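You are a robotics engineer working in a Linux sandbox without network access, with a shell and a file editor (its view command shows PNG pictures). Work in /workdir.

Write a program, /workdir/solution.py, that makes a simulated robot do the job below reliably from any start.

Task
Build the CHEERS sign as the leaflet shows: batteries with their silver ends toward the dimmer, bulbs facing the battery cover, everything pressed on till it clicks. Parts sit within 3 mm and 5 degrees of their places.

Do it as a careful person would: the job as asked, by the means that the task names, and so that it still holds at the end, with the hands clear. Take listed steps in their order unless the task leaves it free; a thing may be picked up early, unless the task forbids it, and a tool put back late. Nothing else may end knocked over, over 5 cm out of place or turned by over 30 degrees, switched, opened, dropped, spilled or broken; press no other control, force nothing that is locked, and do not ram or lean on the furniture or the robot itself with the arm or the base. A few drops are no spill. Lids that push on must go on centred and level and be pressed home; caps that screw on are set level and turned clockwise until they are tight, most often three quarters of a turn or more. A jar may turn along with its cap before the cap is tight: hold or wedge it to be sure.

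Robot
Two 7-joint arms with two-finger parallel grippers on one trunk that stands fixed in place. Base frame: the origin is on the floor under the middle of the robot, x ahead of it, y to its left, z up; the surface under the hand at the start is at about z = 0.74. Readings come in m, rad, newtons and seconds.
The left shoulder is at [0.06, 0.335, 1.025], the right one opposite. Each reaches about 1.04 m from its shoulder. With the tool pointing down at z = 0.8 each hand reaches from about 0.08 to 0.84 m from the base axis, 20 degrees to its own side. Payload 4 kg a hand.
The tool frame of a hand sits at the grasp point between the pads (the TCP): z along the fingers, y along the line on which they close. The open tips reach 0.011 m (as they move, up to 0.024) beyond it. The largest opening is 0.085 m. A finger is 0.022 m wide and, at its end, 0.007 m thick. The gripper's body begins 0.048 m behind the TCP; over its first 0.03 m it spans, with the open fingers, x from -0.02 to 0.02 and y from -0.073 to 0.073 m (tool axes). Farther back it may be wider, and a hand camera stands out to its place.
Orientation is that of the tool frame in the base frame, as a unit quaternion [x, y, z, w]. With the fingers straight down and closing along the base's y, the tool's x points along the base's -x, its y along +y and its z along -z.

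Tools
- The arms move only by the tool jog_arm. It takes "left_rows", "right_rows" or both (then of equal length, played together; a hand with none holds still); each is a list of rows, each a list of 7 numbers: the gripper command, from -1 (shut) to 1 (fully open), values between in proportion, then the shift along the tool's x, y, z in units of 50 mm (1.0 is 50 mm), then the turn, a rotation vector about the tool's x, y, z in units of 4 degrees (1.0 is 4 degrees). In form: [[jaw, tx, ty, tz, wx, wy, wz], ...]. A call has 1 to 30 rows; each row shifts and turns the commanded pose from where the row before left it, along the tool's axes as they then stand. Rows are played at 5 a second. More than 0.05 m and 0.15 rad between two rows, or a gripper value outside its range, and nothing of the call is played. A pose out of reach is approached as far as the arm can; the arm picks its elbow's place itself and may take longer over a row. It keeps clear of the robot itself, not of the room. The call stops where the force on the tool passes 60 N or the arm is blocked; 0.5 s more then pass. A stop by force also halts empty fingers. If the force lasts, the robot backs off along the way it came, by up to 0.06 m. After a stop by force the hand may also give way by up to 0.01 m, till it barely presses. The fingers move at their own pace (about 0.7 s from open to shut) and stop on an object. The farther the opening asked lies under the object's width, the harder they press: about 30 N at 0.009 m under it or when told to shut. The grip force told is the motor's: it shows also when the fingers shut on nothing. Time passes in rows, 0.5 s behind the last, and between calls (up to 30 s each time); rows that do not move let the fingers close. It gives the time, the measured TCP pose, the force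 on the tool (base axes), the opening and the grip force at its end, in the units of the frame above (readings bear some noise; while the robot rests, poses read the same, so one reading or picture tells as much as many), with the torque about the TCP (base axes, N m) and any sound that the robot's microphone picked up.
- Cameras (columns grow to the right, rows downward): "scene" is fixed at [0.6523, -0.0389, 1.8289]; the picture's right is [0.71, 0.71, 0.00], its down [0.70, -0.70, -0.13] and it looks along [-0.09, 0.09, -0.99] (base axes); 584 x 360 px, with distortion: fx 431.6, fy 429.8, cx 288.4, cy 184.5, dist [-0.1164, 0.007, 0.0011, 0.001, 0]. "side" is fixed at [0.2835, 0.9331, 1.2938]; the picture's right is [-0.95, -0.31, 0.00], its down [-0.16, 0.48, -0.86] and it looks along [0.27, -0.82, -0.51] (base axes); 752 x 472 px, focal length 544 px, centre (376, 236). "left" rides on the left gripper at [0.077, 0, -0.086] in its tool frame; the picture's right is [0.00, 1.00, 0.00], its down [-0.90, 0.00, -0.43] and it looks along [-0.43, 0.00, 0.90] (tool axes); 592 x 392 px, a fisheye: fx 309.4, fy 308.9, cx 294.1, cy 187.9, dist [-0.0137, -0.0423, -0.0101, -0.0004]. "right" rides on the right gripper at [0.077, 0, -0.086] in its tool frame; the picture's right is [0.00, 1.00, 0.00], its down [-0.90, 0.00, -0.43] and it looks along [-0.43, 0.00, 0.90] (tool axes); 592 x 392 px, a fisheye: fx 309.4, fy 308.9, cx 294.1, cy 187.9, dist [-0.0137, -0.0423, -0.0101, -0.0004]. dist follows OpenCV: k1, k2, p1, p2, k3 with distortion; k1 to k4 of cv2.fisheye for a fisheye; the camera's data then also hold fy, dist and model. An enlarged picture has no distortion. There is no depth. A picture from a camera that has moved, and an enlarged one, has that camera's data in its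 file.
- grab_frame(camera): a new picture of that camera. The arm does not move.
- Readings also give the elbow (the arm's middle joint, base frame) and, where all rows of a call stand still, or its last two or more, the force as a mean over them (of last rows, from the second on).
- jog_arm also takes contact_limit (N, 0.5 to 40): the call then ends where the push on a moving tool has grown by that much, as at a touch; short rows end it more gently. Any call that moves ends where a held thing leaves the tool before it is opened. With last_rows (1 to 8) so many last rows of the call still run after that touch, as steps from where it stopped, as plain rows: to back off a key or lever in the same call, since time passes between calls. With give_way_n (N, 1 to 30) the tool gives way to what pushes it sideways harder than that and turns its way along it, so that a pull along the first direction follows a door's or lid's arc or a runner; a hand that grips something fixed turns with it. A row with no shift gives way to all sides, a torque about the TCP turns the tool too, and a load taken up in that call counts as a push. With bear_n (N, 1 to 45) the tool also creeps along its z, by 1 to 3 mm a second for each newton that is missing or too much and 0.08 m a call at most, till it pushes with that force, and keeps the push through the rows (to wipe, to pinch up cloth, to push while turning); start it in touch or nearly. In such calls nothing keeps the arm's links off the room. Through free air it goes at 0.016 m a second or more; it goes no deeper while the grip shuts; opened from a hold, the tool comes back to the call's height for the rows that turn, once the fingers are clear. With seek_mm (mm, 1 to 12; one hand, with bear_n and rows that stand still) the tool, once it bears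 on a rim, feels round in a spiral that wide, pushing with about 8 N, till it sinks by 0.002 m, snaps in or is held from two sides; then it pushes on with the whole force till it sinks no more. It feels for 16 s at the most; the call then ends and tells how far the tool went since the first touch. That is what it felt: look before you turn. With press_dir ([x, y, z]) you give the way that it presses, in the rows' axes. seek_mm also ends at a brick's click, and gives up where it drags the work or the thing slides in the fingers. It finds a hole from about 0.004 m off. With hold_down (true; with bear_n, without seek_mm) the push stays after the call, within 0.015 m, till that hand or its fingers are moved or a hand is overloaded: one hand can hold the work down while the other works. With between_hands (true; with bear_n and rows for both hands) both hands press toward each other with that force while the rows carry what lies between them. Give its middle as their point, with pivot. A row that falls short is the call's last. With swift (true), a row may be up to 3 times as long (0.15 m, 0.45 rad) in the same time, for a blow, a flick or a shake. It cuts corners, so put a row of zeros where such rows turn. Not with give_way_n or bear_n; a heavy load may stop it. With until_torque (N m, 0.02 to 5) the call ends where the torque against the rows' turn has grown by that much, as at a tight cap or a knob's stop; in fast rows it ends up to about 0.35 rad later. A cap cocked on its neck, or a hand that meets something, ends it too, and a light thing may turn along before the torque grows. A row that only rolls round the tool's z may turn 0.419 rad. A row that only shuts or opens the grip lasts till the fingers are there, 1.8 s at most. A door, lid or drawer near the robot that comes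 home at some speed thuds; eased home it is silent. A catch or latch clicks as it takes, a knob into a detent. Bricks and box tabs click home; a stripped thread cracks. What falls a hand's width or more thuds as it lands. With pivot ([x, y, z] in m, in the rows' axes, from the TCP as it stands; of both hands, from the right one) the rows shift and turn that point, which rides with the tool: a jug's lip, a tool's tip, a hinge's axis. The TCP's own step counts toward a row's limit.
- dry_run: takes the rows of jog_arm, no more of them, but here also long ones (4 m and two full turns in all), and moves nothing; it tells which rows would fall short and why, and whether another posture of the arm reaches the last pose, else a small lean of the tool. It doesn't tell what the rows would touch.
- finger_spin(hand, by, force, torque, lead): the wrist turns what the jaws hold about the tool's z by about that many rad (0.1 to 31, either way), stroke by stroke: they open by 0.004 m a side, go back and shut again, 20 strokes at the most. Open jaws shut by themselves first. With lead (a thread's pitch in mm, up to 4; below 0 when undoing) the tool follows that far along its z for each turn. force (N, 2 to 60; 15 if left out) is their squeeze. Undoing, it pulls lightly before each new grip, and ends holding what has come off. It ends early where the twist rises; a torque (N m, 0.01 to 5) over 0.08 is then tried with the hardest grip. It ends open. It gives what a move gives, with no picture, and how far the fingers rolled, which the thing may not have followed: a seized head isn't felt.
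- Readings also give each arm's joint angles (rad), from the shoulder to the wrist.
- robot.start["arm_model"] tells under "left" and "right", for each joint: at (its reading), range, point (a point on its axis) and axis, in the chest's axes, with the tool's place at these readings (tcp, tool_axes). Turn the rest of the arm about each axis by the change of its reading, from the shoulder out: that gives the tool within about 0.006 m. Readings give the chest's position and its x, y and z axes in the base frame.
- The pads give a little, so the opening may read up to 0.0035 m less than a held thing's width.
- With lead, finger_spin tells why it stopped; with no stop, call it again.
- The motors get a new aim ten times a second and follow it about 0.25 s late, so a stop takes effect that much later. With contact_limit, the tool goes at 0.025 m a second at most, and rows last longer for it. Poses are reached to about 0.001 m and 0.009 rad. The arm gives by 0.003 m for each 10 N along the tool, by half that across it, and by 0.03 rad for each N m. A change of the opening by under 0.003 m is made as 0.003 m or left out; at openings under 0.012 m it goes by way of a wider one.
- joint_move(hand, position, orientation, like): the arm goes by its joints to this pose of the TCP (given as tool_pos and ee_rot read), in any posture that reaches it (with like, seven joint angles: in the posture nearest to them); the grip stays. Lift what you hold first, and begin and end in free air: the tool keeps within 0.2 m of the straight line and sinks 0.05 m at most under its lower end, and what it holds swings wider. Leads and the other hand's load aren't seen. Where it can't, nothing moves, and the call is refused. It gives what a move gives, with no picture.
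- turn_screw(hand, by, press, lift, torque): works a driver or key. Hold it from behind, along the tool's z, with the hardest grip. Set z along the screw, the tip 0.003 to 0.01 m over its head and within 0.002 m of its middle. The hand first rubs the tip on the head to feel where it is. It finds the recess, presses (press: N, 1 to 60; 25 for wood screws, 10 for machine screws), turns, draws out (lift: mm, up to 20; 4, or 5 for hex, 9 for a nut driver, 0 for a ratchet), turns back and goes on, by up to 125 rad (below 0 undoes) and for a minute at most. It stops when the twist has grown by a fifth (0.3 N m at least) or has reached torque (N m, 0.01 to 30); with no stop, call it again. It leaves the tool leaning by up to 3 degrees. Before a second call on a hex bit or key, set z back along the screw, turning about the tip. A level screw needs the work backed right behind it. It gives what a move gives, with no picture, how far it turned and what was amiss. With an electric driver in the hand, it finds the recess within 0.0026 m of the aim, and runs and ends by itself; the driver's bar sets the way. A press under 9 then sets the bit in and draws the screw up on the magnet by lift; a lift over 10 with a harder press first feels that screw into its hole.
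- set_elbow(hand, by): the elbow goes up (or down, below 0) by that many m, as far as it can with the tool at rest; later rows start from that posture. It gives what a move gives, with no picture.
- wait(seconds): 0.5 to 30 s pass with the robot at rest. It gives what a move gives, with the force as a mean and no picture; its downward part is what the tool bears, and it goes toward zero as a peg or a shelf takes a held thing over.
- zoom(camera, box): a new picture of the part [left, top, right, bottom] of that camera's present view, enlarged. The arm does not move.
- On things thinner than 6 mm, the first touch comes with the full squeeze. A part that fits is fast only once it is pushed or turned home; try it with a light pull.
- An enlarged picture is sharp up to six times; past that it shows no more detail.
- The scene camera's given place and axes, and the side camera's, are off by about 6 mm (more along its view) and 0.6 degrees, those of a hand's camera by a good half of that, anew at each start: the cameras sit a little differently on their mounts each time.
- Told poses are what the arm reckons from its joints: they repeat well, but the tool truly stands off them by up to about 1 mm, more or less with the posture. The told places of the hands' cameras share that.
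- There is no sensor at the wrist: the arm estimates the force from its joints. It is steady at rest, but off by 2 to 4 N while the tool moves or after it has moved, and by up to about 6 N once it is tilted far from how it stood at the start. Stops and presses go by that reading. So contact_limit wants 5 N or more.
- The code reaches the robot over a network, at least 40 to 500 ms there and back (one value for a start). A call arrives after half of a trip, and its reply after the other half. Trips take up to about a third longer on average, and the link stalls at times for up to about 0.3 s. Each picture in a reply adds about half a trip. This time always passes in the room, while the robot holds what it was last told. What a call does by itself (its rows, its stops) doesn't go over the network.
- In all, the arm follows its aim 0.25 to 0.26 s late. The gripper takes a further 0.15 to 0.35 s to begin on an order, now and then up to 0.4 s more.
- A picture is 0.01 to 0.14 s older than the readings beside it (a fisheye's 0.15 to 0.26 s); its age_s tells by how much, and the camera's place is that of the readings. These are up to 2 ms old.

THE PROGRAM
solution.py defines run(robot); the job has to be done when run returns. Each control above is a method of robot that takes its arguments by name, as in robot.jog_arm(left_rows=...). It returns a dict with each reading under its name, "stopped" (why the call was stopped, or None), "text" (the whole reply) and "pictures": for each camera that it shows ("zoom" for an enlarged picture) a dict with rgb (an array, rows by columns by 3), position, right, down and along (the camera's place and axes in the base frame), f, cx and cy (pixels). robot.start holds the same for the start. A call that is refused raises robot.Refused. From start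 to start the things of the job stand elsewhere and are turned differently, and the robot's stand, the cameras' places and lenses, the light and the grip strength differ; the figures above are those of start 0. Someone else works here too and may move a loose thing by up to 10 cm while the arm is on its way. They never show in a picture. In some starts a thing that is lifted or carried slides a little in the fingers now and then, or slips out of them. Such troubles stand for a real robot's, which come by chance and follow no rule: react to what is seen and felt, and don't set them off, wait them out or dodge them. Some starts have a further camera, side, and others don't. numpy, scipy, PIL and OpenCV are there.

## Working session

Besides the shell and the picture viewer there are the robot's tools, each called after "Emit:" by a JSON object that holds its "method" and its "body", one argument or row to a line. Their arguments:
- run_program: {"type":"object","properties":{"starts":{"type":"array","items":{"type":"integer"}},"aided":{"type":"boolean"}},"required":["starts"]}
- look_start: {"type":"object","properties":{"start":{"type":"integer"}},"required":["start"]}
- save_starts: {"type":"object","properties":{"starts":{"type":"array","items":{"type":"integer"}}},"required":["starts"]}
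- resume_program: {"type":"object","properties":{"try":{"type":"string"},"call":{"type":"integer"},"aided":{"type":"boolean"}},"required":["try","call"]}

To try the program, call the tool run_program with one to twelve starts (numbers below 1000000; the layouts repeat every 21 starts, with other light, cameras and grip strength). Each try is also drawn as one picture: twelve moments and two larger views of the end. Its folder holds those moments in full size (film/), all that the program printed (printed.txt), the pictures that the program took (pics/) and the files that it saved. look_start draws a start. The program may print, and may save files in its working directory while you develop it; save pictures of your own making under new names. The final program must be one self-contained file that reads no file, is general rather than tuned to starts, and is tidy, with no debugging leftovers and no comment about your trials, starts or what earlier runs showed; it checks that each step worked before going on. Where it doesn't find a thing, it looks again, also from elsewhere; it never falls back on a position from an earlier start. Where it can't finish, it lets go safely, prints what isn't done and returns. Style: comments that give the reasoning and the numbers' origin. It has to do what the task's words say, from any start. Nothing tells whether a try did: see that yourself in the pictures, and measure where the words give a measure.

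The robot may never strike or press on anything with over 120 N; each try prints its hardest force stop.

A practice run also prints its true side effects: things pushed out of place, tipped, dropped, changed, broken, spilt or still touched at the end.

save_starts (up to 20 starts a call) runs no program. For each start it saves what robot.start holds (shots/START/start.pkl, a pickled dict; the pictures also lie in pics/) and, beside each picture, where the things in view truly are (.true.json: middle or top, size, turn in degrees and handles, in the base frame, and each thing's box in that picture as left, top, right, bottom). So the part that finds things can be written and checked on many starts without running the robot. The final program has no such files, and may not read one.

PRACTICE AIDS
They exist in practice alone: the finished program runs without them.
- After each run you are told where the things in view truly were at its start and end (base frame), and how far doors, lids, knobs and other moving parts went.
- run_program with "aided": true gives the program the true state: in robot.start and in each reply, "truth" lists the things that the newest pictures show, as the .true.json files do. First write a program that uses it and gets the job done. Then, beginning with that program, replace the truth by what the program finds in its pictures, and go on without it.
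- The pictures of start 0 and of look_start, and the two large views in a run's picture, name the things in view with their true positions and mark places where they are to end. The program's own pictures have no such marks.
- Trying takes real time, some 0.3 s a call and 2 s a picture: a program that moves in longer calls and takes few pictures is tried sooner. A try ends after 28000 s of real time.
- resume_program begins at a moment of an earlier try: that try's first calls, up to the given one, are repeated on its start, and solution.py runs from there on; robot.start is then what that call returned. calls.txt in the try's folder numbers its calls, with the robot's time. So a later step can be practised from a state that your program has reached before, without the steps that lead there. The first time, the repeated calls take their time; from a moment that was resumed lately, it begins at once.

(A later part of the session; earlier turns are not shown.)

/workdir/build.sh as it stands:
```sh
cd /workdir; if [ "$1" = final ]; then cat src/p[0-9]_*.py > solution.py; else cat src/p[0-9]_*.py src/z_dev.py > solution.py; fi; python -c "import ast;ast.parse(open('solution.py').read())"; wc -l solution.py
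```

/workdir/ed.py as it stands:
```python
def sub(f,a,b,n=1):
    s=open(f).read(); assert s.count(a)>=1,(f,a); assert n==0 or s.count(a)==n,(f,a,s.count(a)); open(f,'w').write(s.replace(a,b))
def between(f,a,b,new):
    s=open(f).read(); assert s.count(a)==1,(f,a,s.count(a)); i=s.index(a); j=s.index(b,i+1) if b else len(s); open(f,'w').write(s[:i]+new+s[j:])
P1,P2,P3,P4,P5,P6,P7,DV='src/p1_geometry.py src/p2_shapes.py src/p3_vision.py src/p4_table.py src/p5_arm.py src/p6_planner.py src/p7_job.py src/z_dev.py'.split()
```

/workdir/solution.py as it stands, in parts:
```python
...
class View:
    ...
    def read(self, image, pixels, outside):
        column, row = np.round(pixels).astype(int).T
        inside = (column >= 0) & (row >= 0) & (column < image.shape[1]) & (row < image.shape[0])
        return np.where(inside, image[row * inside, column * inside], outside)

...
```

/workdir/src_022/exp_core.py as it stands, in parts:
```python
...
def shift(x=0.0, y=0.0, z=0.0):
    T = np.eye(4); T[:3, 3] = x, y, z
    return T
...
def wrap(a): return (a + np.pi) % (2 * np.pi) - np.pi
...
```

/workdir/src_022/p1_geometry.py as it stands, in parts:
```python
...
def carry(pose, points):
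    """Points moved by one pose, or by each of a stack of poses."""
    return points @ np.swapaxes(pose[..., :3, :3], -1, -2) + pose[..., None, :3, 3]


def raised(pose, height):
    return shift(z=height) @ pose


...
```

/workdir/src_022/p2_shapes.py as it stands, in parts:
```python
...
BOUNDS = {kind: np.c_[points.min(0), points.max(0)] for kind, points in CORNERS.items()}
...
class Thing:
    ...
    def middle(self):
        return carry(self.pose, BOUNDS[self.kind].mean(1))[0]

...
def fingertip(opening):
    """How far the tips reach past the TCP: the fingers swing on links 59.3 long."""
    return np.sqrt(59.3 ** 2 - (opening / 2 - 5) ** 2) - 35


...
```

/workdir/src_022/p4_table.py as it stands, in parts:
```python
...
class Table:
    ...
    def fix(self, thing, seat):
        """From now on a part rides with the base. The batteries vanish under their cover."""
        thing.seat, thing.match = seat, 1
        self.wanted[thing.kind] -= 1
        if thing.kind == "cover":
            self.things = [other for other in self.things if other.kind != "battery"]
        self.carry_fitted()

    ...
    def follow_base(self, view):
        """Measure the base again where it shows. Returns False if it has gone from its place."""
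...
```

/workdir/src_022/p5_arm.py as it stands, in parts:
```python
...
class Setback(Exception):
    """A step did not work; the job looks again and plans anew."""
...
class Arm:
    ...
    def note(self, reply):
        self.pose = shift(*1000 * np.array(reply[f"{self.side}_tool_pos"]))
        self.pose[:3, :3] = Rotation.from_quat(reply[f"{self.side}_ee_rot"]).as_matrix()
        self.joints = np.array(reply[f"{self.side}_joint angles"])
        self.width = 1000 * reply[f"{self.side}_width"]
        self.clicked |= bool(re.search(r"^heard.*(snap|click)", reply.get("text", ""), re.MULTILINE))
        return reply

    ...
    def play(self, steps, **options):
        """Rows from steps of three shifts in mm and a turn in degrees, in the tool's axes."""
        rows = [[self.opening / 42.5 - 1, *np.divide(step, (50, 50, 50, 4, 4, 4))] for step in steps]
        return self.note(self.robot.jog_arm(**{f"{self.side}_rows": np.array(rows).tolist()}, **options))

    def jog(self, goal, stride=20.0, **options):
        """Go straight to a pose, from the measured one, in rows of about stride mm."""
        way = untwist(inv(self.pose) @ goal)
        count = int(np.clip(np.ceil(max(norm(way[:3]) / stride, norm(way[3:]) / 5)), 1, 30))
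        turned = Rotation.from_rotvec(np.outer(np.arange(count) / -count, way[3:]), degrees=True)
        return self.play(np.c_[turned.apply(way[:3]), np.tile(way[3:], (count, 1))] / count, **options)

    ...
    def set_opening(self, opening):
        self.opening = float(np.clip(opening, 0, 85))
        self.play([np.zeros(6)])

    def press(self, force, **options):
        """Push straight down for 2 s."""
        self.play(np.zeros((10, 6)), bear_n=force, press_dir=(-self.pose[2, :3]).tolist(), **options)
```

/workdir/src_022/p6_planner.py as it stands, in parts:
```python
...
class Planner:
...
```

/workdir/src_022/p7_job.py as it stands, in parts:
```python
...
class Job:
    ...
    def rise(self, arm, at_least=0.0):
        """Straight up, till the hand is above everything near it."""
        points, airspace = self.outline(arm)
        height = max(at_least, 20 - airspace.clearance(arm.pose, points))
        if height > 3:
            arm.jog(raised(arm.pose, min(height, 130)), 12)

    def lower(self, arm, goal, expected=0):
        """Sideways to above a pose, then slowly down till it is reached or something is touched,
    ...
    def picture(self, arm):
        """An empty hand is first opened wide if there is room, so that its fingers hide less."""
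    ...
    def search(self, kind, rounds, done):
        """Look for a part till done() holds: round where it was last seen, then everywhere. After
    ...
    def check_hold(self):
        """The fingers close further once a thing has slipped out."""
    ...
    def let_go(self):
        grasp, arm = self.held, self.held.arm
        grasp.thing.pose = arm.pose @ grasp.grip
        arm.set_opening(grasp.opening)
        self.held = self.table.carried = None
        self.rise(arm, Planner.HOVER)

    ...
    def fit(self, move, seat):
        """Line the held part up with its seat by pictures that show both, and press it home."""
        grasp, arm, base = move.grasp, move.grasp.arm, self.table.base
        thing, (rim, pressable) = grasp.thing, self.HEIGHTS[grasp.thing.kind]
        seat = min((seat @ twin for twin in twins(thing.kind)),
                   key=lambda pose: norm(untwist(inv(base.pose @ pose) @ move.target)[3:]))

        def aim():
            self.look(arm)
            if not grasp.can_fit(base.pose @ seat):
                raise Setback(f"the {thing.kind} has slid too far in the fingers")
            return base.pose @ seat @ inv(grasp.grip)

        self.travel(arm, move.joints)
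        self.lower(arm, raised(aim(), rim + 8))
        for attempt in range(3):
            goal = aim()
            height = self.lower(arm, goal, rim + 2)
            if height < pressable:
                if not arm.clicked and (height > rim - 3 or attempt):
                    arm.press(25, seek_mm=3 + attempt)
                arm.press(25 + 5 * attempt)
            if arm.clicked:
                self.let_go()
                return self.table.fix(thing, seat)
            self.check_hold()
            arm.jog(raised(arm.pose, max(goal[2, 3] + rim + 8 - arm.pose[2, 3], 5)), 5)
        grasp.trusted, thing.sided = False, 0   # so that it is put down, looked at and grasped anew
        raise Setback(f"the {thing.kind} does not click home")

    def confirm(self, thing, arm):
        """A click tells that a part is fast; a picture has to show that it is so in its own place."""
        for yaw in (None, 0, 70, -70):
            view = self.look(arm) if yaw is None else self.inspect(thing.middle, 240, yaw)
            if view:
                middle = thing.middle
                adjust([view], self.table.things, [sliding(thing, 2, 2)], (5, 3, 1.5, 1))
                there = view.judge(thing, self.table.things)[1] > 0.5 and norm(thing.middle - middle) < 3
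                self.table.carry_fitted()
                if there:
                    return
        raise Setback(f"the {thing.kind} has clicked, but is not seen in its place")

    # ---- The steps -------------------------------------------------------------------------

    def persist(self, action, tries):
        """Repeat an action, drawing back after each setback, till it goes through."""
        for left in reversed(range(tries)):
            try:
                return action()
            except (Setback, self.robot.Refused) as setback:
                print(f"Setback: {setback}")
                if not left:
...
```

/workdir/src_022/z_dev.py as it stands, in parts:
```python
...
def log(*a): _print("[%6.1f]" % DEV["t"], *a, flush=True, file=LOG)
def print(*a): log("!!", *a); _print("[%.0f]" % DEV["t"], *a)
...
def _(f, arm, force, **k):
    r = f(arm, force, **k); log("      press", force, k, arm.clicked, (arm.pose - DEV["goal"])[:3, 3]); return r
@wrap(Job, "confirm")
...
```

```bash
cd /workdir && python - <<'E'
from ed import *
sub(P5,'''        self.clicked |= bool(re.search(r"^heard.*(snap|click)", reply.get("text", ""), re.MULTILINE))
''','''        heard = " ".join(re.findall(r"^heard.*", reply.get("text", ""), re.MULTILINE))
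        for sound in re.findall("snap|click|pop", heard):
            self.clicked = sound != "pop"   # which is a catch that comes undone again
''')
sub(P5,'''        """Push straight down for 2 s."""
        self.play(np.zeros((10, 6)), bear_n=force, press_dir=(-self.pose[2, :3]).tolist(), **options)
''','''        """Push straight down for 2 s, unless the click has come already."""
        if not self.clicked:
            self.play(np.zeros((10, 6)), bear_n=force, press_dir=(-self.pose[2, :3]).tolist(), **options)
''')
between(P7,'''        for attempt in range(3):
            goal = aim()''','''    def confirm(self''','''        for attempt in range(3):
            goal, on_shaft = aim(), False
            if self.lower(arm, goal, rim + 2) < pressable:
                # A light push lets the chamfers guide it. Feeling round is only for a part that stays
                # on the rim: one that is in already would drag the base along.
                arm.press(10)
                height = arm.pose[2, 3] - goal[2, 3]
                if height > rim - 3:
                    arm.press(25, seek_mm=3 + attempt)
                arm.press(25 + 5 * attempt)
                on_shaft = thing.kind == "knob" and height < 4 and not attempt
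            if arm.clicked or on_shaft:
                self.let_go()
                if not arm.clicked:
                    self.push_knob(arm, seat)
                return self.table.fix(thing, seat)
            self.check_hold()
            above = raised(arm.pose, max(goal[2, 3] + rim + 8 - arm.pose[2, 3], 5))
            for _ in range(2):   # the first move after a press falls short by what the arm gave
                arm.jog(above, 5)
        grasp.trusted, thing.sided = False, 0   # so that it is put down, looked at and grasped anew
        raise Setback(f"the {thing.kind} does not click home")

    def push_knob(self, arm, seat):
        """The knob's catch takes about the force at which it slides between the pads. If it has
        done that, shut fingertips push on its top, with their lower edge near its middle."""
        self.table.follow_base(self.picture(arm))
        arm.set_opening(0)
        top = carry(self.table.base.pose @ seat, np.array([0, 0, BOUNDS["knob"][2, 1]]))
        edge = carry(arm.pose, np.array([np.copysign(8, -arm.pose[2, 0]), 0, fingertip(0)]))
        if 1.5 < self.lower(arm, raised(shift(*(top - edge)[0]) @ arm.pose, -4), 12) < 12:
            arm.press(25)
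        self.rise(arm, Planner.HOVER)
        if not arm.clicked:
            raise Setback("the knob does not click home")

''')
sub(DV,'''    r = f(arm, force, **k); log(''','''    if arm.clicked: return
    r = f(arm, force, **k); log(''')
E
sh build.sh; grep -n "" runs/022_start55/calls.txt | sed -n 236,252p | cut -c1-200
```

```text
2101 solution.py
236:236 565.9 s jog_arm
237:237 568.0 s jog_arm
238:238 570.2 s joint_move
239:239 571.6 s wait
240:240 572.1 s zoom
241:241 573.6 s jog_arm
242:242 576.3 s jog_arm
243:243 579.2 s jog_arm
244:244 580.6 s wait
245:245 581.1 s zoom
246:246 582.6 s jog_arm
247:247 585.1 s jog_arm
248:248 588.0 s jog_arm
249:249 590.0 s jog_arm
250:250 591.4 s wait
251:251 591.8 s zoom
252:252 593.3 s jog_arm
```

```bash
cd /workdir && cat >> solution.py <<'E'
# dev: exercise push_knob in every try by leaving out the held press
@wrap(Job, "fit")
def _(f, job, m, seat):
    DEV["job"] = job; f(job, m, seat)
@wrap(Arm, "press")
def _(f, arm, force, **k):
    j = DEV["job"]
    if j and j.held and j.held.thing.kind == "knob" and force == 25 and not k and arm.pose[2,3]-DEV["goal"][2,3] < 4: return log("      (held press left out)")
    return f(arm, force, **k)
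E
python -c "import ast;ast.parse(open('/workdir/solution.py').read())"; cp solution.py sol_025.py; cp -r src src_025
```

```text
(no output)
```

Emit:
{"method": "run_program", "body": {
  "starts": [50,55,116,60,61,65,66,67,68,69,70,71]
}}

```text
start 50: the program ran to its end; ended at 1845 s after 924 calls; force stops 0; side effects: none; picture: runs/025_start50/film.png
truly, at the start (base frame, m): battery middle [0.426, 0.234, 0.747], turned -179.0 degrees; battery middle [0.685, 0.288, 0.754], turned -153.0 degrees; battery middle [0.448, 0.093, 0.747], turned 73.0 degrees; battery cover middle [0.762, 0.291, 0.751], turned -103.0 degrees; dimmer knob middle [0.402, 0.272, 0.749], turned -165.0 degrees; shamrock middle [0.753, 0.034, 0.751], turned 114.0 degrees; c letter middle [0.565, -0.062, 0.751], turned -151.0 degrees; h letter middle [0.504, 0.572, 0.751], turned 86.0 degrees; e letter middle [0.664, 0.584, 0.751], turned -69.0 degrees; e letter middle [0.67, -0.231, 0.751], turned 62.0 degrees; r letter middle [0.68, 0.435, 0.751], turned -104.0 degrees; s letter middle [0.726, 0.684, 0.751], turned 96.0 degrees; shamrock middle [0.715, -0.081, 0.751], turned -41.0 degrees; sign base middle [0.555, 0.25, 0.762], turned -90.0 degrees; cell rest middle [0.678, 0.181, 0.743], turned -91.0 degrees
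truly, at the end (base frame, m): battery middle [0.531, 0.235, 0.777], turned -90.0 degrees; battery middle [0.531, 0.351, 0.777], turned -89.0 degrees; battery middle [0.531, 0.293, 0.777], turned -90.0 degrees; battery cover middle [0.531, 0.293, 0.778], turned -90.0 degrees; dimmer knob middle [0.531, 0.12, 0.775], turned -156.0 degrees; shamrock middle [0.582, 0.061, 0.802], turned -90.0 degrees; c letter middle [0.582, 0.385, 0.804], turned -90.0 degrees; h letter middle [0.582, 0.331, 0.804], turned -90.0 degrees; e letter middle [0.582, 0.277, 0.804], turned -90.0 degrees; e letter middle [0.582, 0.223, 0.804], turned -90.0 degrees; r letter middle [0.582, 0.169, 0.804], turned -89.0 degrees; s letter middle [0.582, 0.115, 0.804], turned -89.0 degrees; shamrock middle [0.582, 0.439, 0.802], turned -90.0 degrees; sign base middle [0.555, 0.25, 0.762], turned -90.0 degrees
[888] Setback: the E has slipped out of the fingers
[1263] Setback: the R has slipped out of the fingers
[1522] Setback: the S has slipped out of the fingers
[1614] Setback: the S has slid too far in the fingers
[1845] END pictures 134

start 55: the program ran to its end; ended at 1783 s after 763 calls; force stops 0; side effects: none; picture: runs/025_start55/film.png
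truly, at the start (base frame, m): battery middle [0.692, -0.013, 0.747], turned -76.0 degrees; battery middle [0.746, -0.021, 0.747], turned -119.0 degrees; battery middle [0.789, 0.15, 0.747], turned -134.0 degrees; battery cover middle [0.709, 0.135, 0.751], turned -88.0 degrees; dimmer knob middle [0.665, -0.11, 0.749], turned 80.0 degrees; shamrock middle [0.526, -0.215, 0.751], turned 80.0 degrees; c letter middle [0.378, -0.196, 0.751], turned -17.0 degrees; h letter middle [0.532, 0.547, 0.751], turned -64.0 degrees; e letter middle [0.671, 0.437, 0.751], turned 148.0 degrees; e letter middle [0.43, 0.074, 0.751], turned -153.0 degrees; r letter middle [0.436, 0.311, 0.751], turned 104.0 degrees; s letter middle [0.642, 0.626, 0.751], turned -31.0 degrees; shamrock middle [0.513, -0.106, 0.751], turned -61.0 degrees; sign base middle [0.555, 0.2, 0.762], turned -90.0 degrees; cell rest middle [0.665, 0.2, 0.743], turned -90.0 degrees
truly, at the end (base frame, m): battery middle [0.531, 0.301, 0.777], turned -89.0 degrees; battery middle [0.532, 0.185, 0.777], turned -90.0 degrees; battery middle [0.532, 0.243, 0.777], turned -90.0 degrees; battery cover middle [0.531, 0.243, 0.778], turned -90.0 degrees; dimmer knob middle [0.531, 0.07, 0.775], turned 90.0 degrees; shamrock middle [0.583, 0.011, 0.802], turned -89.0 degrees; c letter middle [0.582, 0.335, 0.804], turned -90.0 degrees; h letter middle [0.582, 0.281, 0.804], turned -89.0 degrees; e letter middle [0.582, 0.173, 0.804], turned -90.0 degrees; e letter middle [0.582, 0.227, 0.804], turned -89.0 degrees; r letter middle [0.582, 0.119, 0.804], turned -90.0 degrees; s letter middle [0.582, 0.065, 0.804], turned -90.0 degrees; shamrock middle [0.582, 0.389, 0.802], turned -89.0 degrees; sign base middle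 [0.555, 0.2, 0.762], turned -90.0 degrees; cell rest middle [0.665, 0.2, 0.743], turned -90.0 degrees
[1493] Setback: the S is not where it was
[1522] Setback: the S has slipped out of the fingers
[1696] Setback: the shamrock met something above the table
[1783] END pictures 101

start 116: the program ran to its end; ended at 1478 s after 685 calls; force stops 0; side effects: none; picture: runs/025_start116/film.png
truly, at the start (base frame, m): battery middle [0.341, 0.388, 0.747], turned 15.0 degrees; battery middle [0.712, -0.067, 0.747], turned -127.0 degrees; battery middle [0.419, 0.303, 0.747], turned -176.0 degrees; battery cover middle [0.724, 0.28, 0.751], turned -86.0 degrees; dimmer knob middle [0.325, 0.007, 0.749], turned 103.0 degrees; shamrock middle [0.499, -0.15, 0.751], turned 7.0 degrees; c letter middle [0.638, -0.228, 0.751], turned 160.0 degrees; h letter middle [0.604, 0.614, 0.751], turned -24.0 degrees; e letter middle [0.496, 0.585, 0.751], turned -5.0 degrees; e letter middle [0.594, -0.017, 0.751], turned -118.0 degrees; r letter middle [0.708, 0.431, 0.751], turned -6.0 degrees; s letter middle [0.462, 0.453, 0.751], turned -38.0 degrees; shamrock middle [0.844, -0.012, 0.751], turned -103.0 degrees; sign base middle [0.555, 0.25, 0.762], turned -90.0 degrees; cell rest middle [0.665, 0.25, 0.743], turned -90.0 degrees
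truly, at the end (base frame, m): battery middle [0.531, 0.293, 0.777], turned -90.0 degrees; battery middle [0.531, 0.235, 0.777], turned -90.0 degrees; battery middle [0.531, 0.351, 0.777], turned -90.0 degrees; battery cover middle [0.531, 0.293, 0.778], turned -90.0 degrees; dimmer knob middle [0.531, 0.12, 0.775], turned 116.0 degrees; shamrock middle [0.582, 0.439, 0.802], turned -90.0 degrees; c letter middle [0.582, 0.385, 0.804], turned -90.0 degrees; h letter middle [0.582, 0.331, 0.804], turned -90.0 degrees; e letter middle [0.582, 0.223, 0.804], turned -90.0 degrees; e letter middle [0.582, 0.277, 0.804], turned -90.0 degrees; r letter middle [0.582, 0.169, 0.804], turned -90.0 degrees; s letter middle [0.582, 0.115, 0.804], turned -90.0 degrees; shamrock middle [0.582, 0.061, 0.802], turned -89.0 degrees; sign base middle [0.555, 0.25, 0.762], turned -90.0 degrees; cell rest middle [0.665, 0.25, 0.743], turned -90.0 degrees
[1328] Setback: the fingers did not close on the shamrock as they should
[1344] Setback: the shamrock is not where it was
[1478] END pictures 92

start 60: the program ran to its end; ended at 1611 s after 693 calls; force stops 0; side effects: none; picture: runs/025_start60/film.png
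truly, at the start (base frame, m): battery middle [0.425, 0.161, 0.747], turned -129.0 degrees; battery middle [0.79, -0.086, 0.747], turned -76.0 degrees; battery middle [0.708, -0.354, 0.747], turned -41.0 degrees; battery cover middle [0.771, 0.072, 0.751], turned -83.0 degrees; dimmer knob middle [0.619, -0.263, 0.749], turned -118.0 degrees; shamrock middle [0.579, -0.418, 0.751], turned 147.0 degrees; c letter middle [0.403, -0.208, 0.751], turned -151.0 degrees; h letter middle [0.7, 0.255, 0.751], turned 49.0 degrees; e letter middle [0.538, 0.39, 0.751], turned 132.0 degrees; e letter middle [0.502, -0.253, 0.751], turned 131.0 degrees; r letter middle [0.413, 0.346, 0.751], turned -49.0 degrees; s letter middle [0.738, 0.367, 0.751], turned -146.0 degrees; shamrock middle [0.702, -0.237, 0.751], turned 171.0 degrees; sign base middle [0.605, 0.05, 0.762], turned -90.0 degrees; cell rest middle [0.715, 0.05, 0.743], turned -90.0 degrees
truly, at the end (base frame, m): battery middle [0.581, 0.151, 0.777], turned -90.0 degrees; battery middle [0.581, 0.035, 0.777], turned -90.0 degrees; battery middle [0.581, 0.093, 0.777], turned -90.0 degrees; battery cover middle [0.581, 0.093, 0.778], turned -90.0 degrees; dimmer knob middle [0.581, -0.08, 0.775], turned -89.0 degrees; shamrock middle [0.632, -0.139, 0.802], turned -90.0 degrees; c letter middle [0.632, 0.185, 0.804], turned -90.0 degrees; h letter middle [0.632, 0.131, 0.804], turned -90.0 degrees; e letter middle [0.632, 0.077, 0.804], turned -90.0 degrees; e letter middle [0.632, 0.023, 0.804], turned -90.0 degrees; r letter middle [0.632, -0.031, 0.804], turned -90.0 degrees; s letter middle [0.632, -0.085, 0.804], turned -90.0 degrees; shamrock middle [0.632, 0.239, 0.802], turned -90.0 degrees
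[1611] END pictures 93

start 61: the program ran to its end; ended at 1658 s after 684 calls; force stops 0; side effects: none; picture: runs/025_start61/film.png
truly, at the start (base frame, m): battery middle [0.713, 0.408, 0.747], turned -24.0 degrees; battery middle [0.778, -0.047, 0.747], turned 173.0 degrees; battery middle [0.507, 0.071, 0.747], turned -156.0 degrees; battery cover middle [0.783, 0.131, 0.751], turned -87.0 degrees; dimmer knob middle [0.828, -0.148, 0.749], turned -22.0 degrees; shamrock middle [0.764, -0.282, 0.751], turned -19.0 degrees; c letter middle [0.721, -0.134, 0.751], turned -10.0 degrees; h letter middle [0.638, 0.573, 0.751], turned 87.0 degrees; e letter middle [0.385, 0.18, 0.751], turned 122.0 degrees; e letter middle [0.624, -0.274, 0.751], turned 126.0 degrees; r letter middle [0.414, 0.385, 0.751], turned 69.0 degrees; s letter middle [0.756, 0.296, 0.751], turned -10.0 degrees; shamrock middle [0.527, -0.329, 0.751], turned -2.0 degrees; sign base middle [0.605, 0.1, 0.762], turned -90.0 degrees; cell rest middle [0.715, 0.1, 0.743], turned -90.0 degrees
truly, at the end (base frame, m): battery middle [0.581, 0.143, 0.777], turned -90.0 degrees; battery middle [0.581, 0.085, 0.777], turned -90.0 degrees; battery middle [0.581, 0.201, 0.777], turned -90.0 degrees; battery cover middle [0.581, 0.143, 0.778], turned -90.0 degrees; dimmer knob middle [0.581, -0.03, 0.775], turned 11.0 degrees; shamrock middle [0.632, 0.289, 0.802], turned -89.0 degrees; c letter middle [0.632, 0.235, 0.804], turned -90.0 degrees; h letter middle [0.632, 0.181, 0.804], turned -90.0 degrees; e letter middle [0.632, 0.127, 0.804], turned -90.0 degrees; e letter middle [0.632, 0.073, 0.804], turned -90.0 degrees; r letter middle [0.632, 0.019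, 0.804], turned -90.0 degrees; s letter middle [0.632, -0.035, 0.804], turned -90.0 degrees; shamrock middle [0.632, -0.089, 0.802], turned -90.0 degrees; sign base middle [0.605, 0.1, 0.762], turned -90.0 degrees
[1658] END pictures 91

start 65: the program ran to its end; ended at 1554 s after 750 calls; force stops 0; side effects: none; picture: runs/025_start65/film.png
truly, at the start (base frame, m): battery middle [0.711, 0.333, 0.747], turned 42.0 degrees; battery middle [0.708, 0.415, 0.747], turned 161.0 degrees; battery middle [0.394, 0.076, 0.747], turned -98.0 degrees; battery cover middle [0.73, 0.15, 0.751], turned -90.0 degrees; dimmer knob middle [0.801, 0.139, 0.749], turned -45.0 degrees; shamrock middle [0.572, -0.276, 0.751], turned -95.0 degrees; c letter middle [0.642, -0.132, 0.751], turned 129.0 degrees; h letter middle [0.481, 0.491, 0.751], turned 21.0 degrees; e letter middle [0.438, 0.371, 0.751], turned 164.0 degrees; e letter middle [0.423, 0.15, 0.751], turned -93.0 degrees; r letter middle [0.627, 0.489, 0.751], turned 37.0 degrees; s letter middle [0.451, 0.25, 0.751], turned -161.0 degrees; shamrock middle [0.485, -0.158, 0.751], turned -123.0 degrees; sign base middle [0.555, 0.15, 0.762], turned -90.0 degrees; cell rest middle [0.665, 0.15, 0.743], turned -90.0 degrees
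truly, at the end (base frame, m): battery middle [0.531, 0.251, 0.777], turned -90.0 degrees; battery middle [0.531, 0.135, 0.777], turned -90.0 degrees; battery middle [0.531, 0.193, 0.777], turned -90.0 degrees; battery cover middle [0.531, 0.193, 0.778], turned -90.0 degrees; dimmer knob middle [0.531, 0.02, 0.775], turned -62.0 degrees; shamrock middle [0.582, -0.039, 0.802], turned -90.0 degrees; c letter middle [0.582, 0.285, 0.804], turned -90.0 degrees; h letter middle [0.582, 0.231, 0.804], turned -90.0 degrees; e letter middle [0.582, 0.177, 0.804], turned -89.0 degrees; e letter middle [0.582, 0.123, 0.804], turned -90.0 degrees; r letter middle [0.582, 0.069, 0.804], turned -90.0 degrees; s letter middle [0.582, 0.015, 0.804], turned -90.0 degrees; shamrock middle [0.582, 0.339, 0.802], turned -90.0 degrees; sign base middle [0.555, 0.15, 0.762], turned -90.0 degrees
[186] Setback: the battery has slid too far in the fingers
[327] Setback: the battery has slipped out of the fingers
[1554] END pictures 99

start 66: the program ran to its end; ended at 1686 s after 770 calls; force stops 0; side effects: none; picture: runs/025_start66/film.png
truly, at the start (base frame, m): battery middle [0.754, 0.099, 0.747], turned 150.0 degrees; battery middle [0.774, -0.092, 0.747], turned -31.0 degrees; battery middle [0.45, 0.087, 0.747], turned 97.0 degrees; battery cover middle [0.757, 0.263, 0.751], turned 92.0 degrees; dimmer knob middle [0.62, -0.172, 0.749], turned -170.0 degrees; shamrock middle [0.42, -0.026, 0.751], turned -28.0 degrees; c letter middle [0.705, -0.173, 0.751], turned 132.0 degrees; h letter middle [0.456, 0.429, 0.751], turned -85.0 degrees; e letter middle [0.447, 0.156, 0.751], turned 157.0 degrees; e letter middle [0.758, -0.015, 0.751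], turned 78.0 degrees; r letter middle [0.671, 0.306, 0.751], turned 84.0 degrees; s letter middle [0.581, 0.364, 0.751], turned 9.0 degrees; shamrock middle [0.451, -0.189, 0.751], turned 99.0 degrees; sign base middle [0.555, 0.1, 0.762], turned -90.0 degrees; cell rest middle [0.665, 0.1, 0.743], turned -90.0 degrees
truly, at the end (base frame, m): battery middle [0.532, 0.143, 0.777], turned -90.0 degrees; battery middle [0.531, 0.085, 0.777], turned -90.0 degrees; battery middle [0.532, 0.201, 0.777], turned -90.0 degrees; battery cover middle [0.531, 0.143, 0.778], turned 90.0 degrees; dimmer knob middle [0.531, -0.03, 0.775], turned -146.0 degrees; shamrock middle [0.582, 0.289, 0.802], turned -90.0 degrees; c letter middle [0.582, 0.235, 0.804], turned -90.0 degrees; h letter middle [0.582, 0.181, 0.804], turned -90.0 degrees; e letter middle [0.582, 0.127, 0.804], turned -90.0 degrees; e letter middle [0.582, 0.073, 0.804], turned -90.0 degrees; r letter middle [0.582, 0.019, 0.804], turned -90.0 degrees; s letter middle [0.582, -0.035, 0.804], turned -90.0 degrees; shamrock middle [0.582, -0.089, 0.802], turned -90.0 degrees; sign base middle [0.555, 0.1, 0.762], turned -90.0 degrees
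[292] Setback: the fingers did not close on the battery as they should
[307] Setback: the battery is not where it was
[628] Setback: the spot is taken, or the part has slid too far in the fingers
[1686] END pictures 102

start 67: the program ran to its end; ended at 1582 s after 740 calls; force stops 0; side effects: none; picture: runs/025_start67/film.png
truly, at the start (base frame, m): battery middle [0.639, 0.419, 0.747], turned 103.0 degrees; battery middle [0.679, 0.196, 0.747], turned 145.0 degrees; battery middle [0.507, 0.104, 0.747], turned 145.0 degrees; battery cover middle [0.805, 0.216, 0.751], turned -108.0 degrees; dimmer knob middle [0.443, 0.0, 0.749], turned -170.0 degrees; shamrock middle [0.667, -0.27, 0.751], turned 34.0 degrees; c letter middle [0.524, -0.115, 0.751], turned -163.0 degrees; h letter middle [0.805, 0.466, 0.751], turned -59.0 degrees; e letter middle [0.669, 0.526, 0.751], turned 2.0 degrees; e letter middle [0.748, -0.162, 0.751], turned 55.0 degrees; r letter middle [0.518, 0.442, 0.751], turned 176.0 degrees; s letter middle [0.764, 0.372, 0.751], turned -78.0 degrees; shamrock middle [0.723, -0.069, 0.751], turned 1.0 degrees; sign base middle [0.605, 0.15, 0.762], turned -90.0 degrees; cell rest middle [0.725, 0.159, 0.743], turned -93.0 degrees
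truly, at the end (base frame, m): battery middle [0.582, 0.193, 0.777], turned -90.0 degrees; battery middle [0.582, 0.135, 0.777], turned -90.0 degrees; battery middle [0.582, 0.251, 0.777], turned -90.0 degrees; battery cover middle [0.581, 0.193, 0.778], turned -90.0 degrees; dimmer knob middle [0.581, 0.02, 0.775], turned -179.0 degrees; shamrock middle [0.632, -0.039, 0.802], turned -89.0 degrees; c letter middle [0.632, 0.285, 0.804], turned -90.0 degrees; h letter middle [0.632, 0.231, 0.804], turned -90.0 degrees; e letter middle [0.632, 0.177, 0.804], turned -90.0 degrees; e letter middle [0.632, 0.123, 0.804], turned -90.0 degrees; r letter middle [0.632, 0.069, 0.804], turned -90.0 degrees; s letter middle [0.632, 0.015, 0.804], turned -90.0 degrees; shamrock middle [0.632, 0.339, 0.802], turned -90.0 degrees; sign base middle [0.605, 0.15, 0.762], turned -90.0 degrees
[632] Setback: the fingers did not close on the C as they should
[639] Setback: the C is not where it was
[1178] Setback: the R has slipped out of the fingers
[1343] Setback: the S has slipped out of the fingers
[1582] END pictures 99

start 68: the program ran to its end; ended at 1711 s after 791 calls; force stops 0; side effects: none; picture: runs/025_start68/film.png
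truly, at the start (base frame, m): battery middle [0.756, 0.255, 0.747], turned -1.0 degrees; battery middle [0.75, 0.18, 0.754], turned 4.0 degrees; battery middle [0.752, 0.342, 0.747], turned -23.0 degrees; battery cover middle [0.824, 0.101, 0.751], turned -89.0 degrees; dimmer knob middle [0.813, 0.332, 0.749], turned -68.0 degrees; shamrock middle [0.704, -0.218, 0.751], turned 0.0 degrees; c letter middle [0.708, -0.311, 0.751], turned 100.0 degrees; h letter middle [0.83, 0.404, 0.751], turned 91.0 degrees; e letter middle [0.496, 0.166, 0.751], turned 1.0 degrees; e letter middle [0.49, 0.053, 0.751], turned 71.0 degrees; r letter middle [0.625, 0.399, 0.751], turned -105.0 degrees; s letter middle [0.759, 0.512, 0.751], turned 42.0 degrees; shamrock middle [0.462, -0.263, 0.751], turned 26.0 degrees; sign base middle [0.655, 0.1, 0.762], turned -90.0 degrees; cell rest middle [0.74, 0.07, 0.743], turned -93.0 degrees
truly, at the end (base frame, m): battery middle [0.632, 0.143, 0.777], turned -90.0 degrees; battery middle [0.631, 0.201, 0.777], turned -90.0 degrees; battery middle [0.632, 0.085, 0.777], turned -90.0 degrees; battery cover middle [0.631, 0.143, 0.778], turned 90.0 degrees; dimmer knob middle [0.631, -0.03, 0.775], turned -109.0 degrees; shamrock middle [0.682, 0.289, 0.802], turned -90.0 degrees; c letter middle [0.682, 0.235, 0.804], turned -90.0 degrees; h letter middle [0.682, 0.181, 0.804], turned -90.0 degrees; e letter middle [0.682, 0.073, 0.804], turned -90.0 degrees; e letter middle [0.682, 0.127, 0.804], turned -90.0 degrees; r letter middle [0.682, 0.019, 0.804], turned -90.0 degrees; s letter middle [0.682, -0.035, 0.804], turned -90.0 degrees; shamrock middle [0.682, -0.089, 0.802], turned -90.0 degrees
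[236] Setback: the fingers did not close on the battery as they should
[251] Setback: the battery is not where it was
[431] Setback: the cover has slipped out of the fingers
[1029] Setback: the E has slipped out of the fingers
[1358] Setback: the R has slipped out of the fingers
[1711] END pictures 104

start 69: the program ran to its end; ended at 2157 s after 992 calls; force stops 0; side effects: none; picture: runs/025_start69/film.png
truly, at the start (base frame, m): battery middle [0.649, 0.38, 0.747], turned 151.0 degrees; battery middle [0.595, -0.133, 0.747], turned -168.0 degrees; battery middle [0.71, -0.252, 0.747], turned -153.0 degrees; battery cover middle [0.743, 0.151, 0.751], turned -113.0 degrees; dimmer knob middle [0.703, -0.158, 0.749], turned 120.0 degrees; shamrock middle [0.622, -0.335, 0.751], turned -70.0 degrees; c letter middle [0.441, -0.122, 0.751], turned -56.0 degrees; h letter middle [0.57, 0.603, 0.751], turned 150.0 degrees; e letter middle [0.756, 0.458, 0.751], turned 151.0 degrees; e letter middle [0.644, -0.037, 0.751], turned -87.0 degrees; r letter middle [0.484, 0.475, 0.751], turned 62.0 degrees; s letter middle [0.748, 0.336, 0.751], turned 121.0 degrees; shamrock middle [0.45, 0.179, 0.751], turned 55.0 degrees; sign base middle [0.555, 0.15, 0.762], turned -90.0 degrees; cell rest middle [0.665, 0.15, 0.743], turned -90.0 degrees
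truly, at the end (base frame, m): battery middle [0.531, 0.251, 0.777], turned -90.0 degrees; battery middle [0.532, 0.193, 0.777], turned -90.0 degrees; battery middle [0.532, 0.135, 0.777], turned -90.0 degrees; battery cover middle [0.531, 0.193, 0.778], turned -90.0 degrees; dimmer knob middle [0.531, 0.02, 0.775], turned 152.0 degrees; shamrock middle [0.582, 0.339, 0.802], turned -90.0 degrees; c letter middle [0.582, 0.285, 0.804], turned -90.0 degrees; h letter middle [0.582, 0.231, 0.804], turned -90.0 degrees; e letter middle [0.582, 0.123, 0.804], turned -90.0 degrees; e letter middle [0.582, 0.177, 0.804], turned -90.0 degrees; r letter middle [0.582, 0.069, 0.804], turned -90.0 degrees; s letter middle [0.582, 0.015, 0.804], turned -90.0 degrees; shamrock middle [0.582, -0.039, 0.802], turned -90.0 degrees; sign base middle [0.555, 0.15, 0.762], turned -90.0 degrees
[625] Setback: the fingers did not close on the C as they should
[631] Setback: the C is not where it was
[672] Setback: the C has slipped out of the fingers
[2157] END pictures 160

start 70: the program ran to its end; ended at 1786 s after 853 calls; force stops 0; side effects: none; picture: runs/025_start70/film.png
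truly, at the start (base frame, m): battery middle [0.783, 0.286, 0.747], turned -38.0 degrees; battery middle [0.478, -0.106, 0.747], turned 14.0 degrees; battery middle [0.7, 0.123, 0.754], turned 6.0 degrees; battery cover middle [0.812, 0.071, 0.751], turned 62.0 degrees; dimmer knob middle [0.698, -0.057, 0.749], turned -46.0 degrees; shamrock middle [0.388, -0.13, 0.751], turned -56.0 degrees; c letter middle [0.473, -0.347, 0.751], turned -108.0 degrees; h letter middle [0.616, 0.583, 0.751], turned 34.0 degrees; e letter middle [0.416, 0.383, 0.751], turned -127.0 degrees; e letter middle [0.775, -0.183, 0.751], turned 36.0 degrees; r letter middle [0.742, 0.413, 0.751], turned -98.0 degrees; s letter middle [0.711, 0.529, 0.751], turned -179.0 degrees; shamrock middle [0.457, 0.046, 0.751], turned -115.0 degrees; sign base middle [0.605, 0.1, 0.762], turned -90.0 degrees; cell rest middle [0.709, 0.128, 0.743], turned -96.0 degrees
truly, at the end (base frame, m): battery middle [0.581, 0.143, 0.777], turned -90.0 degrees; battery middle [0.581, 0.085, 0.777], turned -90.0 degrees; battery middle [0.581, 0.201, 0.777], turned -90.0 degrees; battery cover middle [0.581, 0.143, 0.778], turned 90.0 degrees; dimmer knob middle [0.581, -0.03, 0.775], turned 1.0 degrees; shamrock middle [0.632, -0.089, 0.802], turned -90.0 degrees; c letter middle [0.632, 0.235, 0.804], turned -90.0 degrees; h letter middle [0.632, 0.181, 0.804], turned -90.0 degrees; e letter middle [0.632, 0.127, 0.804], turned -90.0 degrees; e letter middle [0.632, 0.073, 0.804], turned -90.0 degrees; r letter middle [0.632, 0.019, 0.804], turned -90.0 degrees; s letter middle [0.632, -0.035, 0.804], turned -90.0 degrees; shamrock middle [0.632, 0.289, 0.802], turned -90.0 degrees; sign base middle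 [0.605, 0.1, 0.762], turned -90.0 degrees
[1432] Setback: the S has slipped out of the fingers
[1786] END pictures 121

start 71: the program ran to its end; ended at 1541 s after 830 calls; force stops 0; side effects: none; picture: runs/025_start71/film.png
truly, at the start (base frame, m): battery middle [0.426, 0.234, 0.747], turned -179.0 degrees; battery middle [0.685, 0.288, 0.754], turned -153.0 degrees; battery middle [0.448, 0.093, 0.747], turned 73.0 degrees; battery cover middle [0.762, 0.291, 0.751], turned -103.0 degrees; dimmer knob middle [0.402, 0.272, 0.749], turned -165.0 degrees; shamrock middle [0.753, 0.034, 0.751], turned 114.0 degrees; c letter middle [0.565, -0.062, 0.751], turned -151.0 degrees; h letter middle [0.504, 0.572, 0.751], turned 86.0 degrees; e letter middle [0.664, 0.584, 0.751], turned -69.0 degrees; e letter middle [0.67, -0.231, 0.751], turned 62.0 degrees; r letter middle [0.68, 0.435, 0.751], turned -104.0 degrees; s letter middle [0.726, 0.684, 0.751], turned 96.0 degrees; shamrock middle [0.715, -0.081, 0.751], turned -41.0 degrees; sign base middle [0.555, 0.25, 0.762], turned -90.0 degrees; cell rest middle [0.678, 0.181, 0.743], turned -91.0 degrees
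truly, at the end (base frame, m): battery middle [0.531, 0.235, 0.777], turned -90.0 degrees; battery middle [0.531, 0.351, 0.777], turned -90.0 degrees; battery middle [0.531, 0.293, 0.777], turned -90.0 degrees; battery cover middle [0.531, 0.293, 0.778], turned -90.0 degrees; dimmer knob middle [0.531, 0.12, 0.775], turned -143.0 degrees; shamrock middle [0.582, 0.061, 0.802], turned -91.0 degrees; c letter middle [0.582, 0.385, 0.804], turned -90.0 degrees; h letter middle [0.582, 0.331, 0.804], turned -90.0 degrees; e letter middle [0.582, 0.277, 0.804], turned -90.0 degrees; e letter middle [0.582, 0.223, 0.804], turned -90.0 degrees; r letter middle [0.582, 0.169, 0.804], turned -89.0 degrees; s letter middle [0.582, 0.115, 0.804], turned -90.0 degrees; shamrock middle [0.582, 0.439, 0.802], turned -90.0 degrees; sign base middle [0.555, 0.25, 0.762], turned -90.0 degrees
[288] Setback: the fingers did not close on the battery as they should
[295] Setback: the battery is not where it was
[1541] END pictures 123
```

```bash
cd /workdir && for d in runs/025_*; do echo -n "$d: "; awk '/FIT knob/{f=1} /confirmed/{f=0} f' $d/log.txt | grep -E "lower h|   press|pop" | sed 's/  */ /g; s/^\[[^]]*\]//; s/err.*//' | tr '\n' ';' | cut -c1-260; echo; done; grep -c pop runs/025_*/log.txt | grep -v ":0"; python - <<'E'
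import re,glob,collections
out=collections.Counter()
for f in sorted(glob.glob('runs/025_*/log.txt')):
    kind=None; seq=[]
    def flush():
        if kind and kind!='knob': out[(kind,' '.join(seq[1:]))]+=1
    for l in open(f):
        m=re.search(r' FIT (\w+)',l)
        if m: flush(); kind=m[1] if m[1] in('battery','cover','knob') else 'fig'; seq=[]
        if re.search(r'TAKE| PUT|!!',l): flush(); kind=None; seq=[]
        m=re.search(r'lower h (\S+) (\w+)',l)
        if m: seq.append('L%d'%round(float(m[1])))
        m=re.search(r'   press (\d+) (\{.*\}) (\w+) \[(.*)\]',l)
        if m: seq.append(('S' if 'seek' in m[2] else 'p' if m[1]=='10' else 'P')+m[3][0]+'%d'%round(float(m[4].split()[2])))
    flush()
for k,v in sorted(out.items()): print(v,k)
E
```

```text
runs/025_start116:  lower h 0.2 False ; lower h 1.5 False ; press 10 {} False [-0.6 -0.7 1.3]; lower h 5.8 False ; press 25 {} True [ 0.5 -0.2 4.6];

runs/025_start50:  lower h -1.1 False ; lower h 1.8 False ; press 10 {} False [0.1 0.2 1.7]; lower h 5.5 False ; press 25 {} True [1.4 0.2 4.1];

runs/025_start55:  lower h 0.3 False ; lower h 7.2 False ; press 10 {} False [ 0. -0.2 1.2]; lower h 6.1 False ; press 25 {} True [0.3 1.6 4.7];

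runs/025_start60:  lower h -0.6 False ; lower h 1.6 False ; press 10 {} False [ 0.9 -0.1 1.4]; lower h 5.1 False ; press 25 {} True [ 1.1 -0.2 3.8];

runs/025_start61:  lower h -0.4 False ; lower h 1.6 False ; press 10 {} False [-0.2 -0.1 1.4]; lower h 6.9 False ; press 25 {} True [ 0.4 -0.1 5.6];

runs/025_start65:  lower h -0.4 False ; lower h 8.1 False ; press 10 {} False [-0.5 -0.1 1.3]; lower h 6.6 False ; press 25 {} True [ 1.2 -0.8 5. ];

runs/025_start66:  lower h 0.2 False ; lower h 2.0 False ; press 10 {} False [0.5 0.6 1.8]; lower h 5.4 False ; press 25 {} True [0.2 0.2 3.9];

runs/025_start67:  lower h 0.6 False ; lower h 1.5 False ; press 10 {} False [0. 0.5 1.4]; lower h 5.9 False ; press 25 {} True [ 1.1 -0.9 4.3];

runs/025_start68:  lower h -0.2 False ; lower h 1.4 False ; press 10 {} False [ 0. -0.4 1.3]; lower h 6.8 False ; press 25 {} True [ 0.9 -0.5 5.2];

runs/025_start69:  lower h 0.8 False ; lower h 7.7 False ; press 10 {} True [-0.4 -0.4 0.1];

runs/025_start70:  lower h 0.2 False ; lower h 1.6 False ; press 10 {} False [0.8 0. 1.5]; lower h 5.3 False ; press 25 {} True [ 0.4 -0.3 3.6];

runs/025_start71:  lower h -0.5 False ; lower h 1.7 False ; press 10 {} False [-0.2 -0.3 1.6]; lower h 5.8 False ; press 25 {} True [0.1 0.4 4.3];

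2 ('battery', '')
1 ('battery', 'L3 pT-4')
3 ('battery', 'L3 pT0')
5 ('battery', 'L4 pT-1')
1 ('battery', 'L4 pT-2')
12 ('battery', 'L4 pT0')
1 ('battery', 'L5 pF4 PT-1')
1 ('battery', 'L5 pT-1')
8 ('battery', 'L5 pT0')
1 ('battery', 'L5 pT1')
1 ('battery', 'L6 pT0')
2 ('battery', 'L8 pT0')
2 ('cover', 'L0 pF0 PT-1')
1 ('cover', 'L1 pF0 PT-1')
4 ('cover', 'L1 pF1 PT0')
4 ('cover', 'L2 pF1 PT0')
1 ('cover', 'L4 pF0 PT-2')
2 ('fig', '')
1 ('fig', 'L0 pF-1 PT-2')
1 ('fig', 'L1 pF1 PT-1')
29 ('fig', 'L1 pF1 PT0')
2 ('fig', 'L10 pF10 ST0')
1 ('fig', 'L12 pF12 ST1')
21 ('fig', 'L2 pF1 PT0')
26 ('fig', 'L2 pF2 PT0')
12 ('fig', 'L2 pF2 PT1')
1 ('fig', 'L7 pF7 PF7 L0 pF-2 PT-4')
1 ('fig', 'L9 pF8 ST-1')
1 ('fig', 'L9 pF9 ST-1')
```

View /workdir/runs/025_start69/film.png

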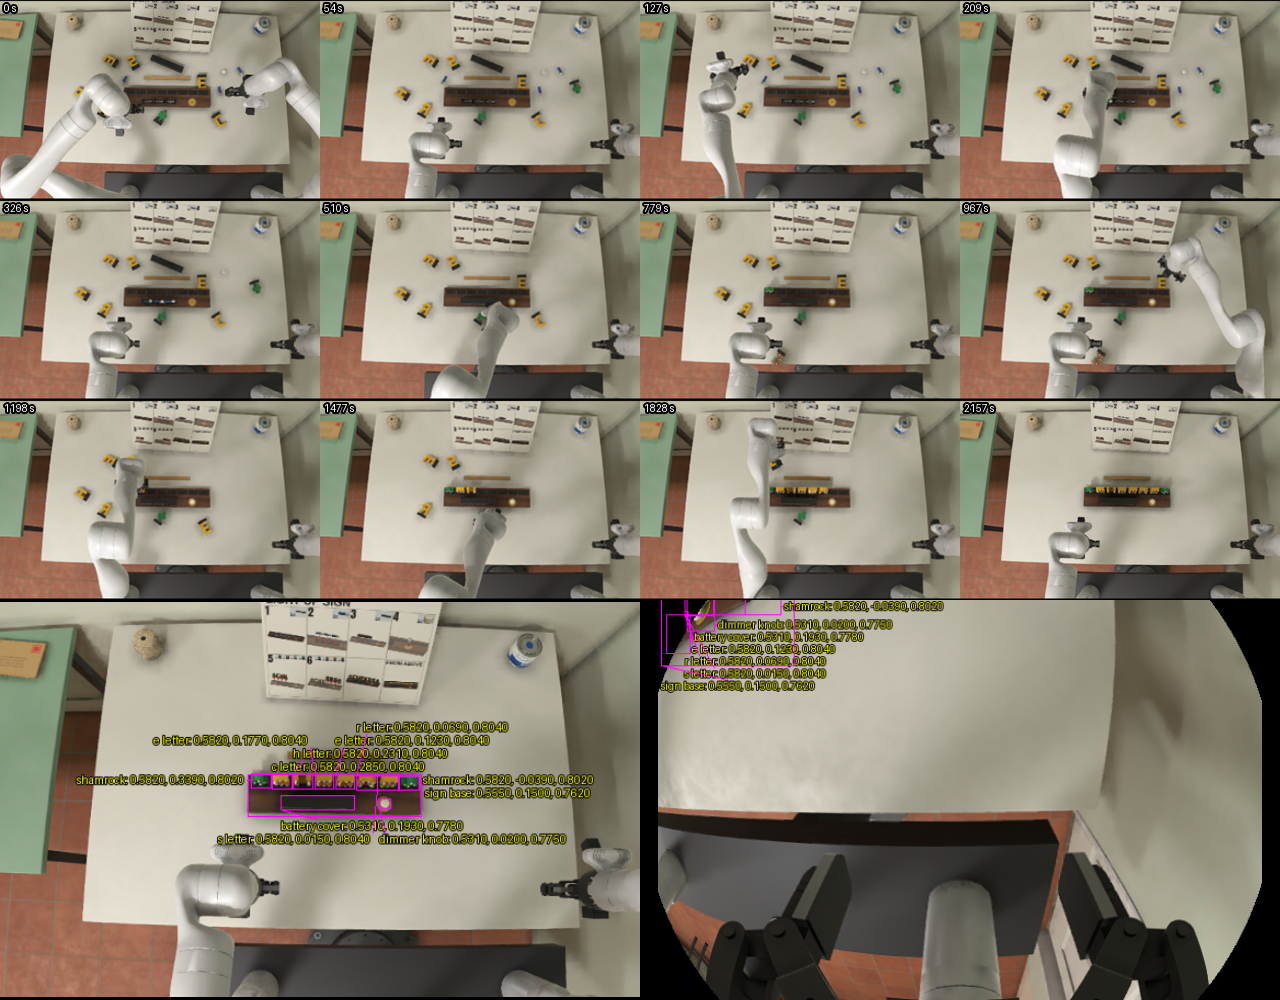

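```bash
cd /workdir && python lg.py 025_start69 600 1330 | cut -c1-170 | head -70; ls runs/025_start69/film | head -20
```

```text
== runs/025_start69
[ 624.6] !! Setback: the fingers did not close on the C as they should
[ 626.2] TAKE left C [405.6 110.1 750.6] yaw -29.7 down pinch 1 slant 33 lean 0 open 61
[ 631.4] v48 - lost C [405.6 110.1 750.6] yaw -29.7 down
[ 631.4] !! Setback: the C is not where it was
[ 631.4] SEARCH C 2
[ 636.6] v49 + new C [327.8 135.3 750.6] yaw -27.4 down 1.00 0.89
[ 636.6] search -> True
[ 636.6] TAKE left C [327.8 135.3 750.6] yaw -27.4 down pinch 1 slant 33 lean 0 open 61
[ 660.9] PUT C [374.8 230.7 778. ] yaw -30.0 std
[ 669.6] ~ joint_move {} stopped (left hand): the held thing left the tool; the commanded pose is now the measured one
[ 671.6] !! Setback: the C has slipped out of the fingers
[ 671.6] SEARCH C 2
[ 795.1] v70 * moved rest [664.6 153. 743. ] yaw 89.9 std [-1.3 3. 0. ]
[ 809.5] EXAMINE C [643.7 -35.9 766. ] from v74
[ 839.3] search -> False
[ 839.3] SEARCH C 4
[ 848.8] v77 * moved rest [665.2 149.2 743. ] yaw 90.0 std [ 0.6 -3.8 0. ]
[ 957.2] EXAMINE C [643.9 -36.3 766. ] from v98
[1012.3] v104 + new C [243.7 294. 750.6] yaw 54.1 up [ 0. -1. -0.03] 0.96 0.74
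[1012.3] search -> True
[1012.3] TAKE left C [243.7 294. 750.6] yaw 54.1 up [ 0. -1. -0.03] pinch 1 slant 24 lean 0 open 61
[1039.3] PUT C [406.2 310.1 750.6] yaw 150.0 up [ 0. -1. -0.03]
[1044.7] v106 base True [ 1.2 5. 0. 0. 0. -0.1] 0.11 1.00
[1057.5] TAKE right E [644.8 -36.7 750.6] yaw -87.7 down pinch 1 slant 0 lean 0 open 61
[1069.3] v107 base True [-1.8 -5. 0. 0. 0. -0.4] 0.17 0.96
[1083.6] PUT E [406.2 -49.3 750.6] yaw -60.0 down
[1101.3] TAKE left C [406.2 310.1 750.6] yaw 150.0 up [ 0. -1. -0.03] pinch 1 slant 33 lean 0 open 61
[1112.4] v109 base True [ 0. -0. 0. 0. 0. 0.] 0.13 0.43
[1126.6] PUT C [405. 310.5 778. ] yaw 150.0 std
[1152.0] TAKE left C [405. 310.5 778. ] yaw 150.0 std pinch 0 slant 0 lean 0 open 32
[1206.0] press 10 {} False [ 0.9 -0.1 2.1]
[1216.3] TAKE left H [570. 602.4 750.6] yaw 149.8 down pinch 1 slant 0 lean 0 open 61
[1240.0] PUT H [405. 349.9 750.6] yaw 150.0 down
[1257.2] TAKE left H [405. 349.9 750.6] yaw 150.0 down pinch 1 slant 33 lean 0 open 61
[1277.9] PUT H [405. 269.9 778. ] yaw -30.0 std
[1277.9] ~ refused joint_move it found no way there; nothing moved
[1304.2] TAKE left H [405. 269.9 778. ] yaw -30.0 std pinch 0 slant 0 lean 0 open 32
00_0s.png
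01_54s.png
02_127s.png
03_209s.png
04_326s.png
05_510s.png
06_779s.png
07_967s.png
08_1198s.png
09_1477s.png
10_1828s.png
11_2157s.png
```

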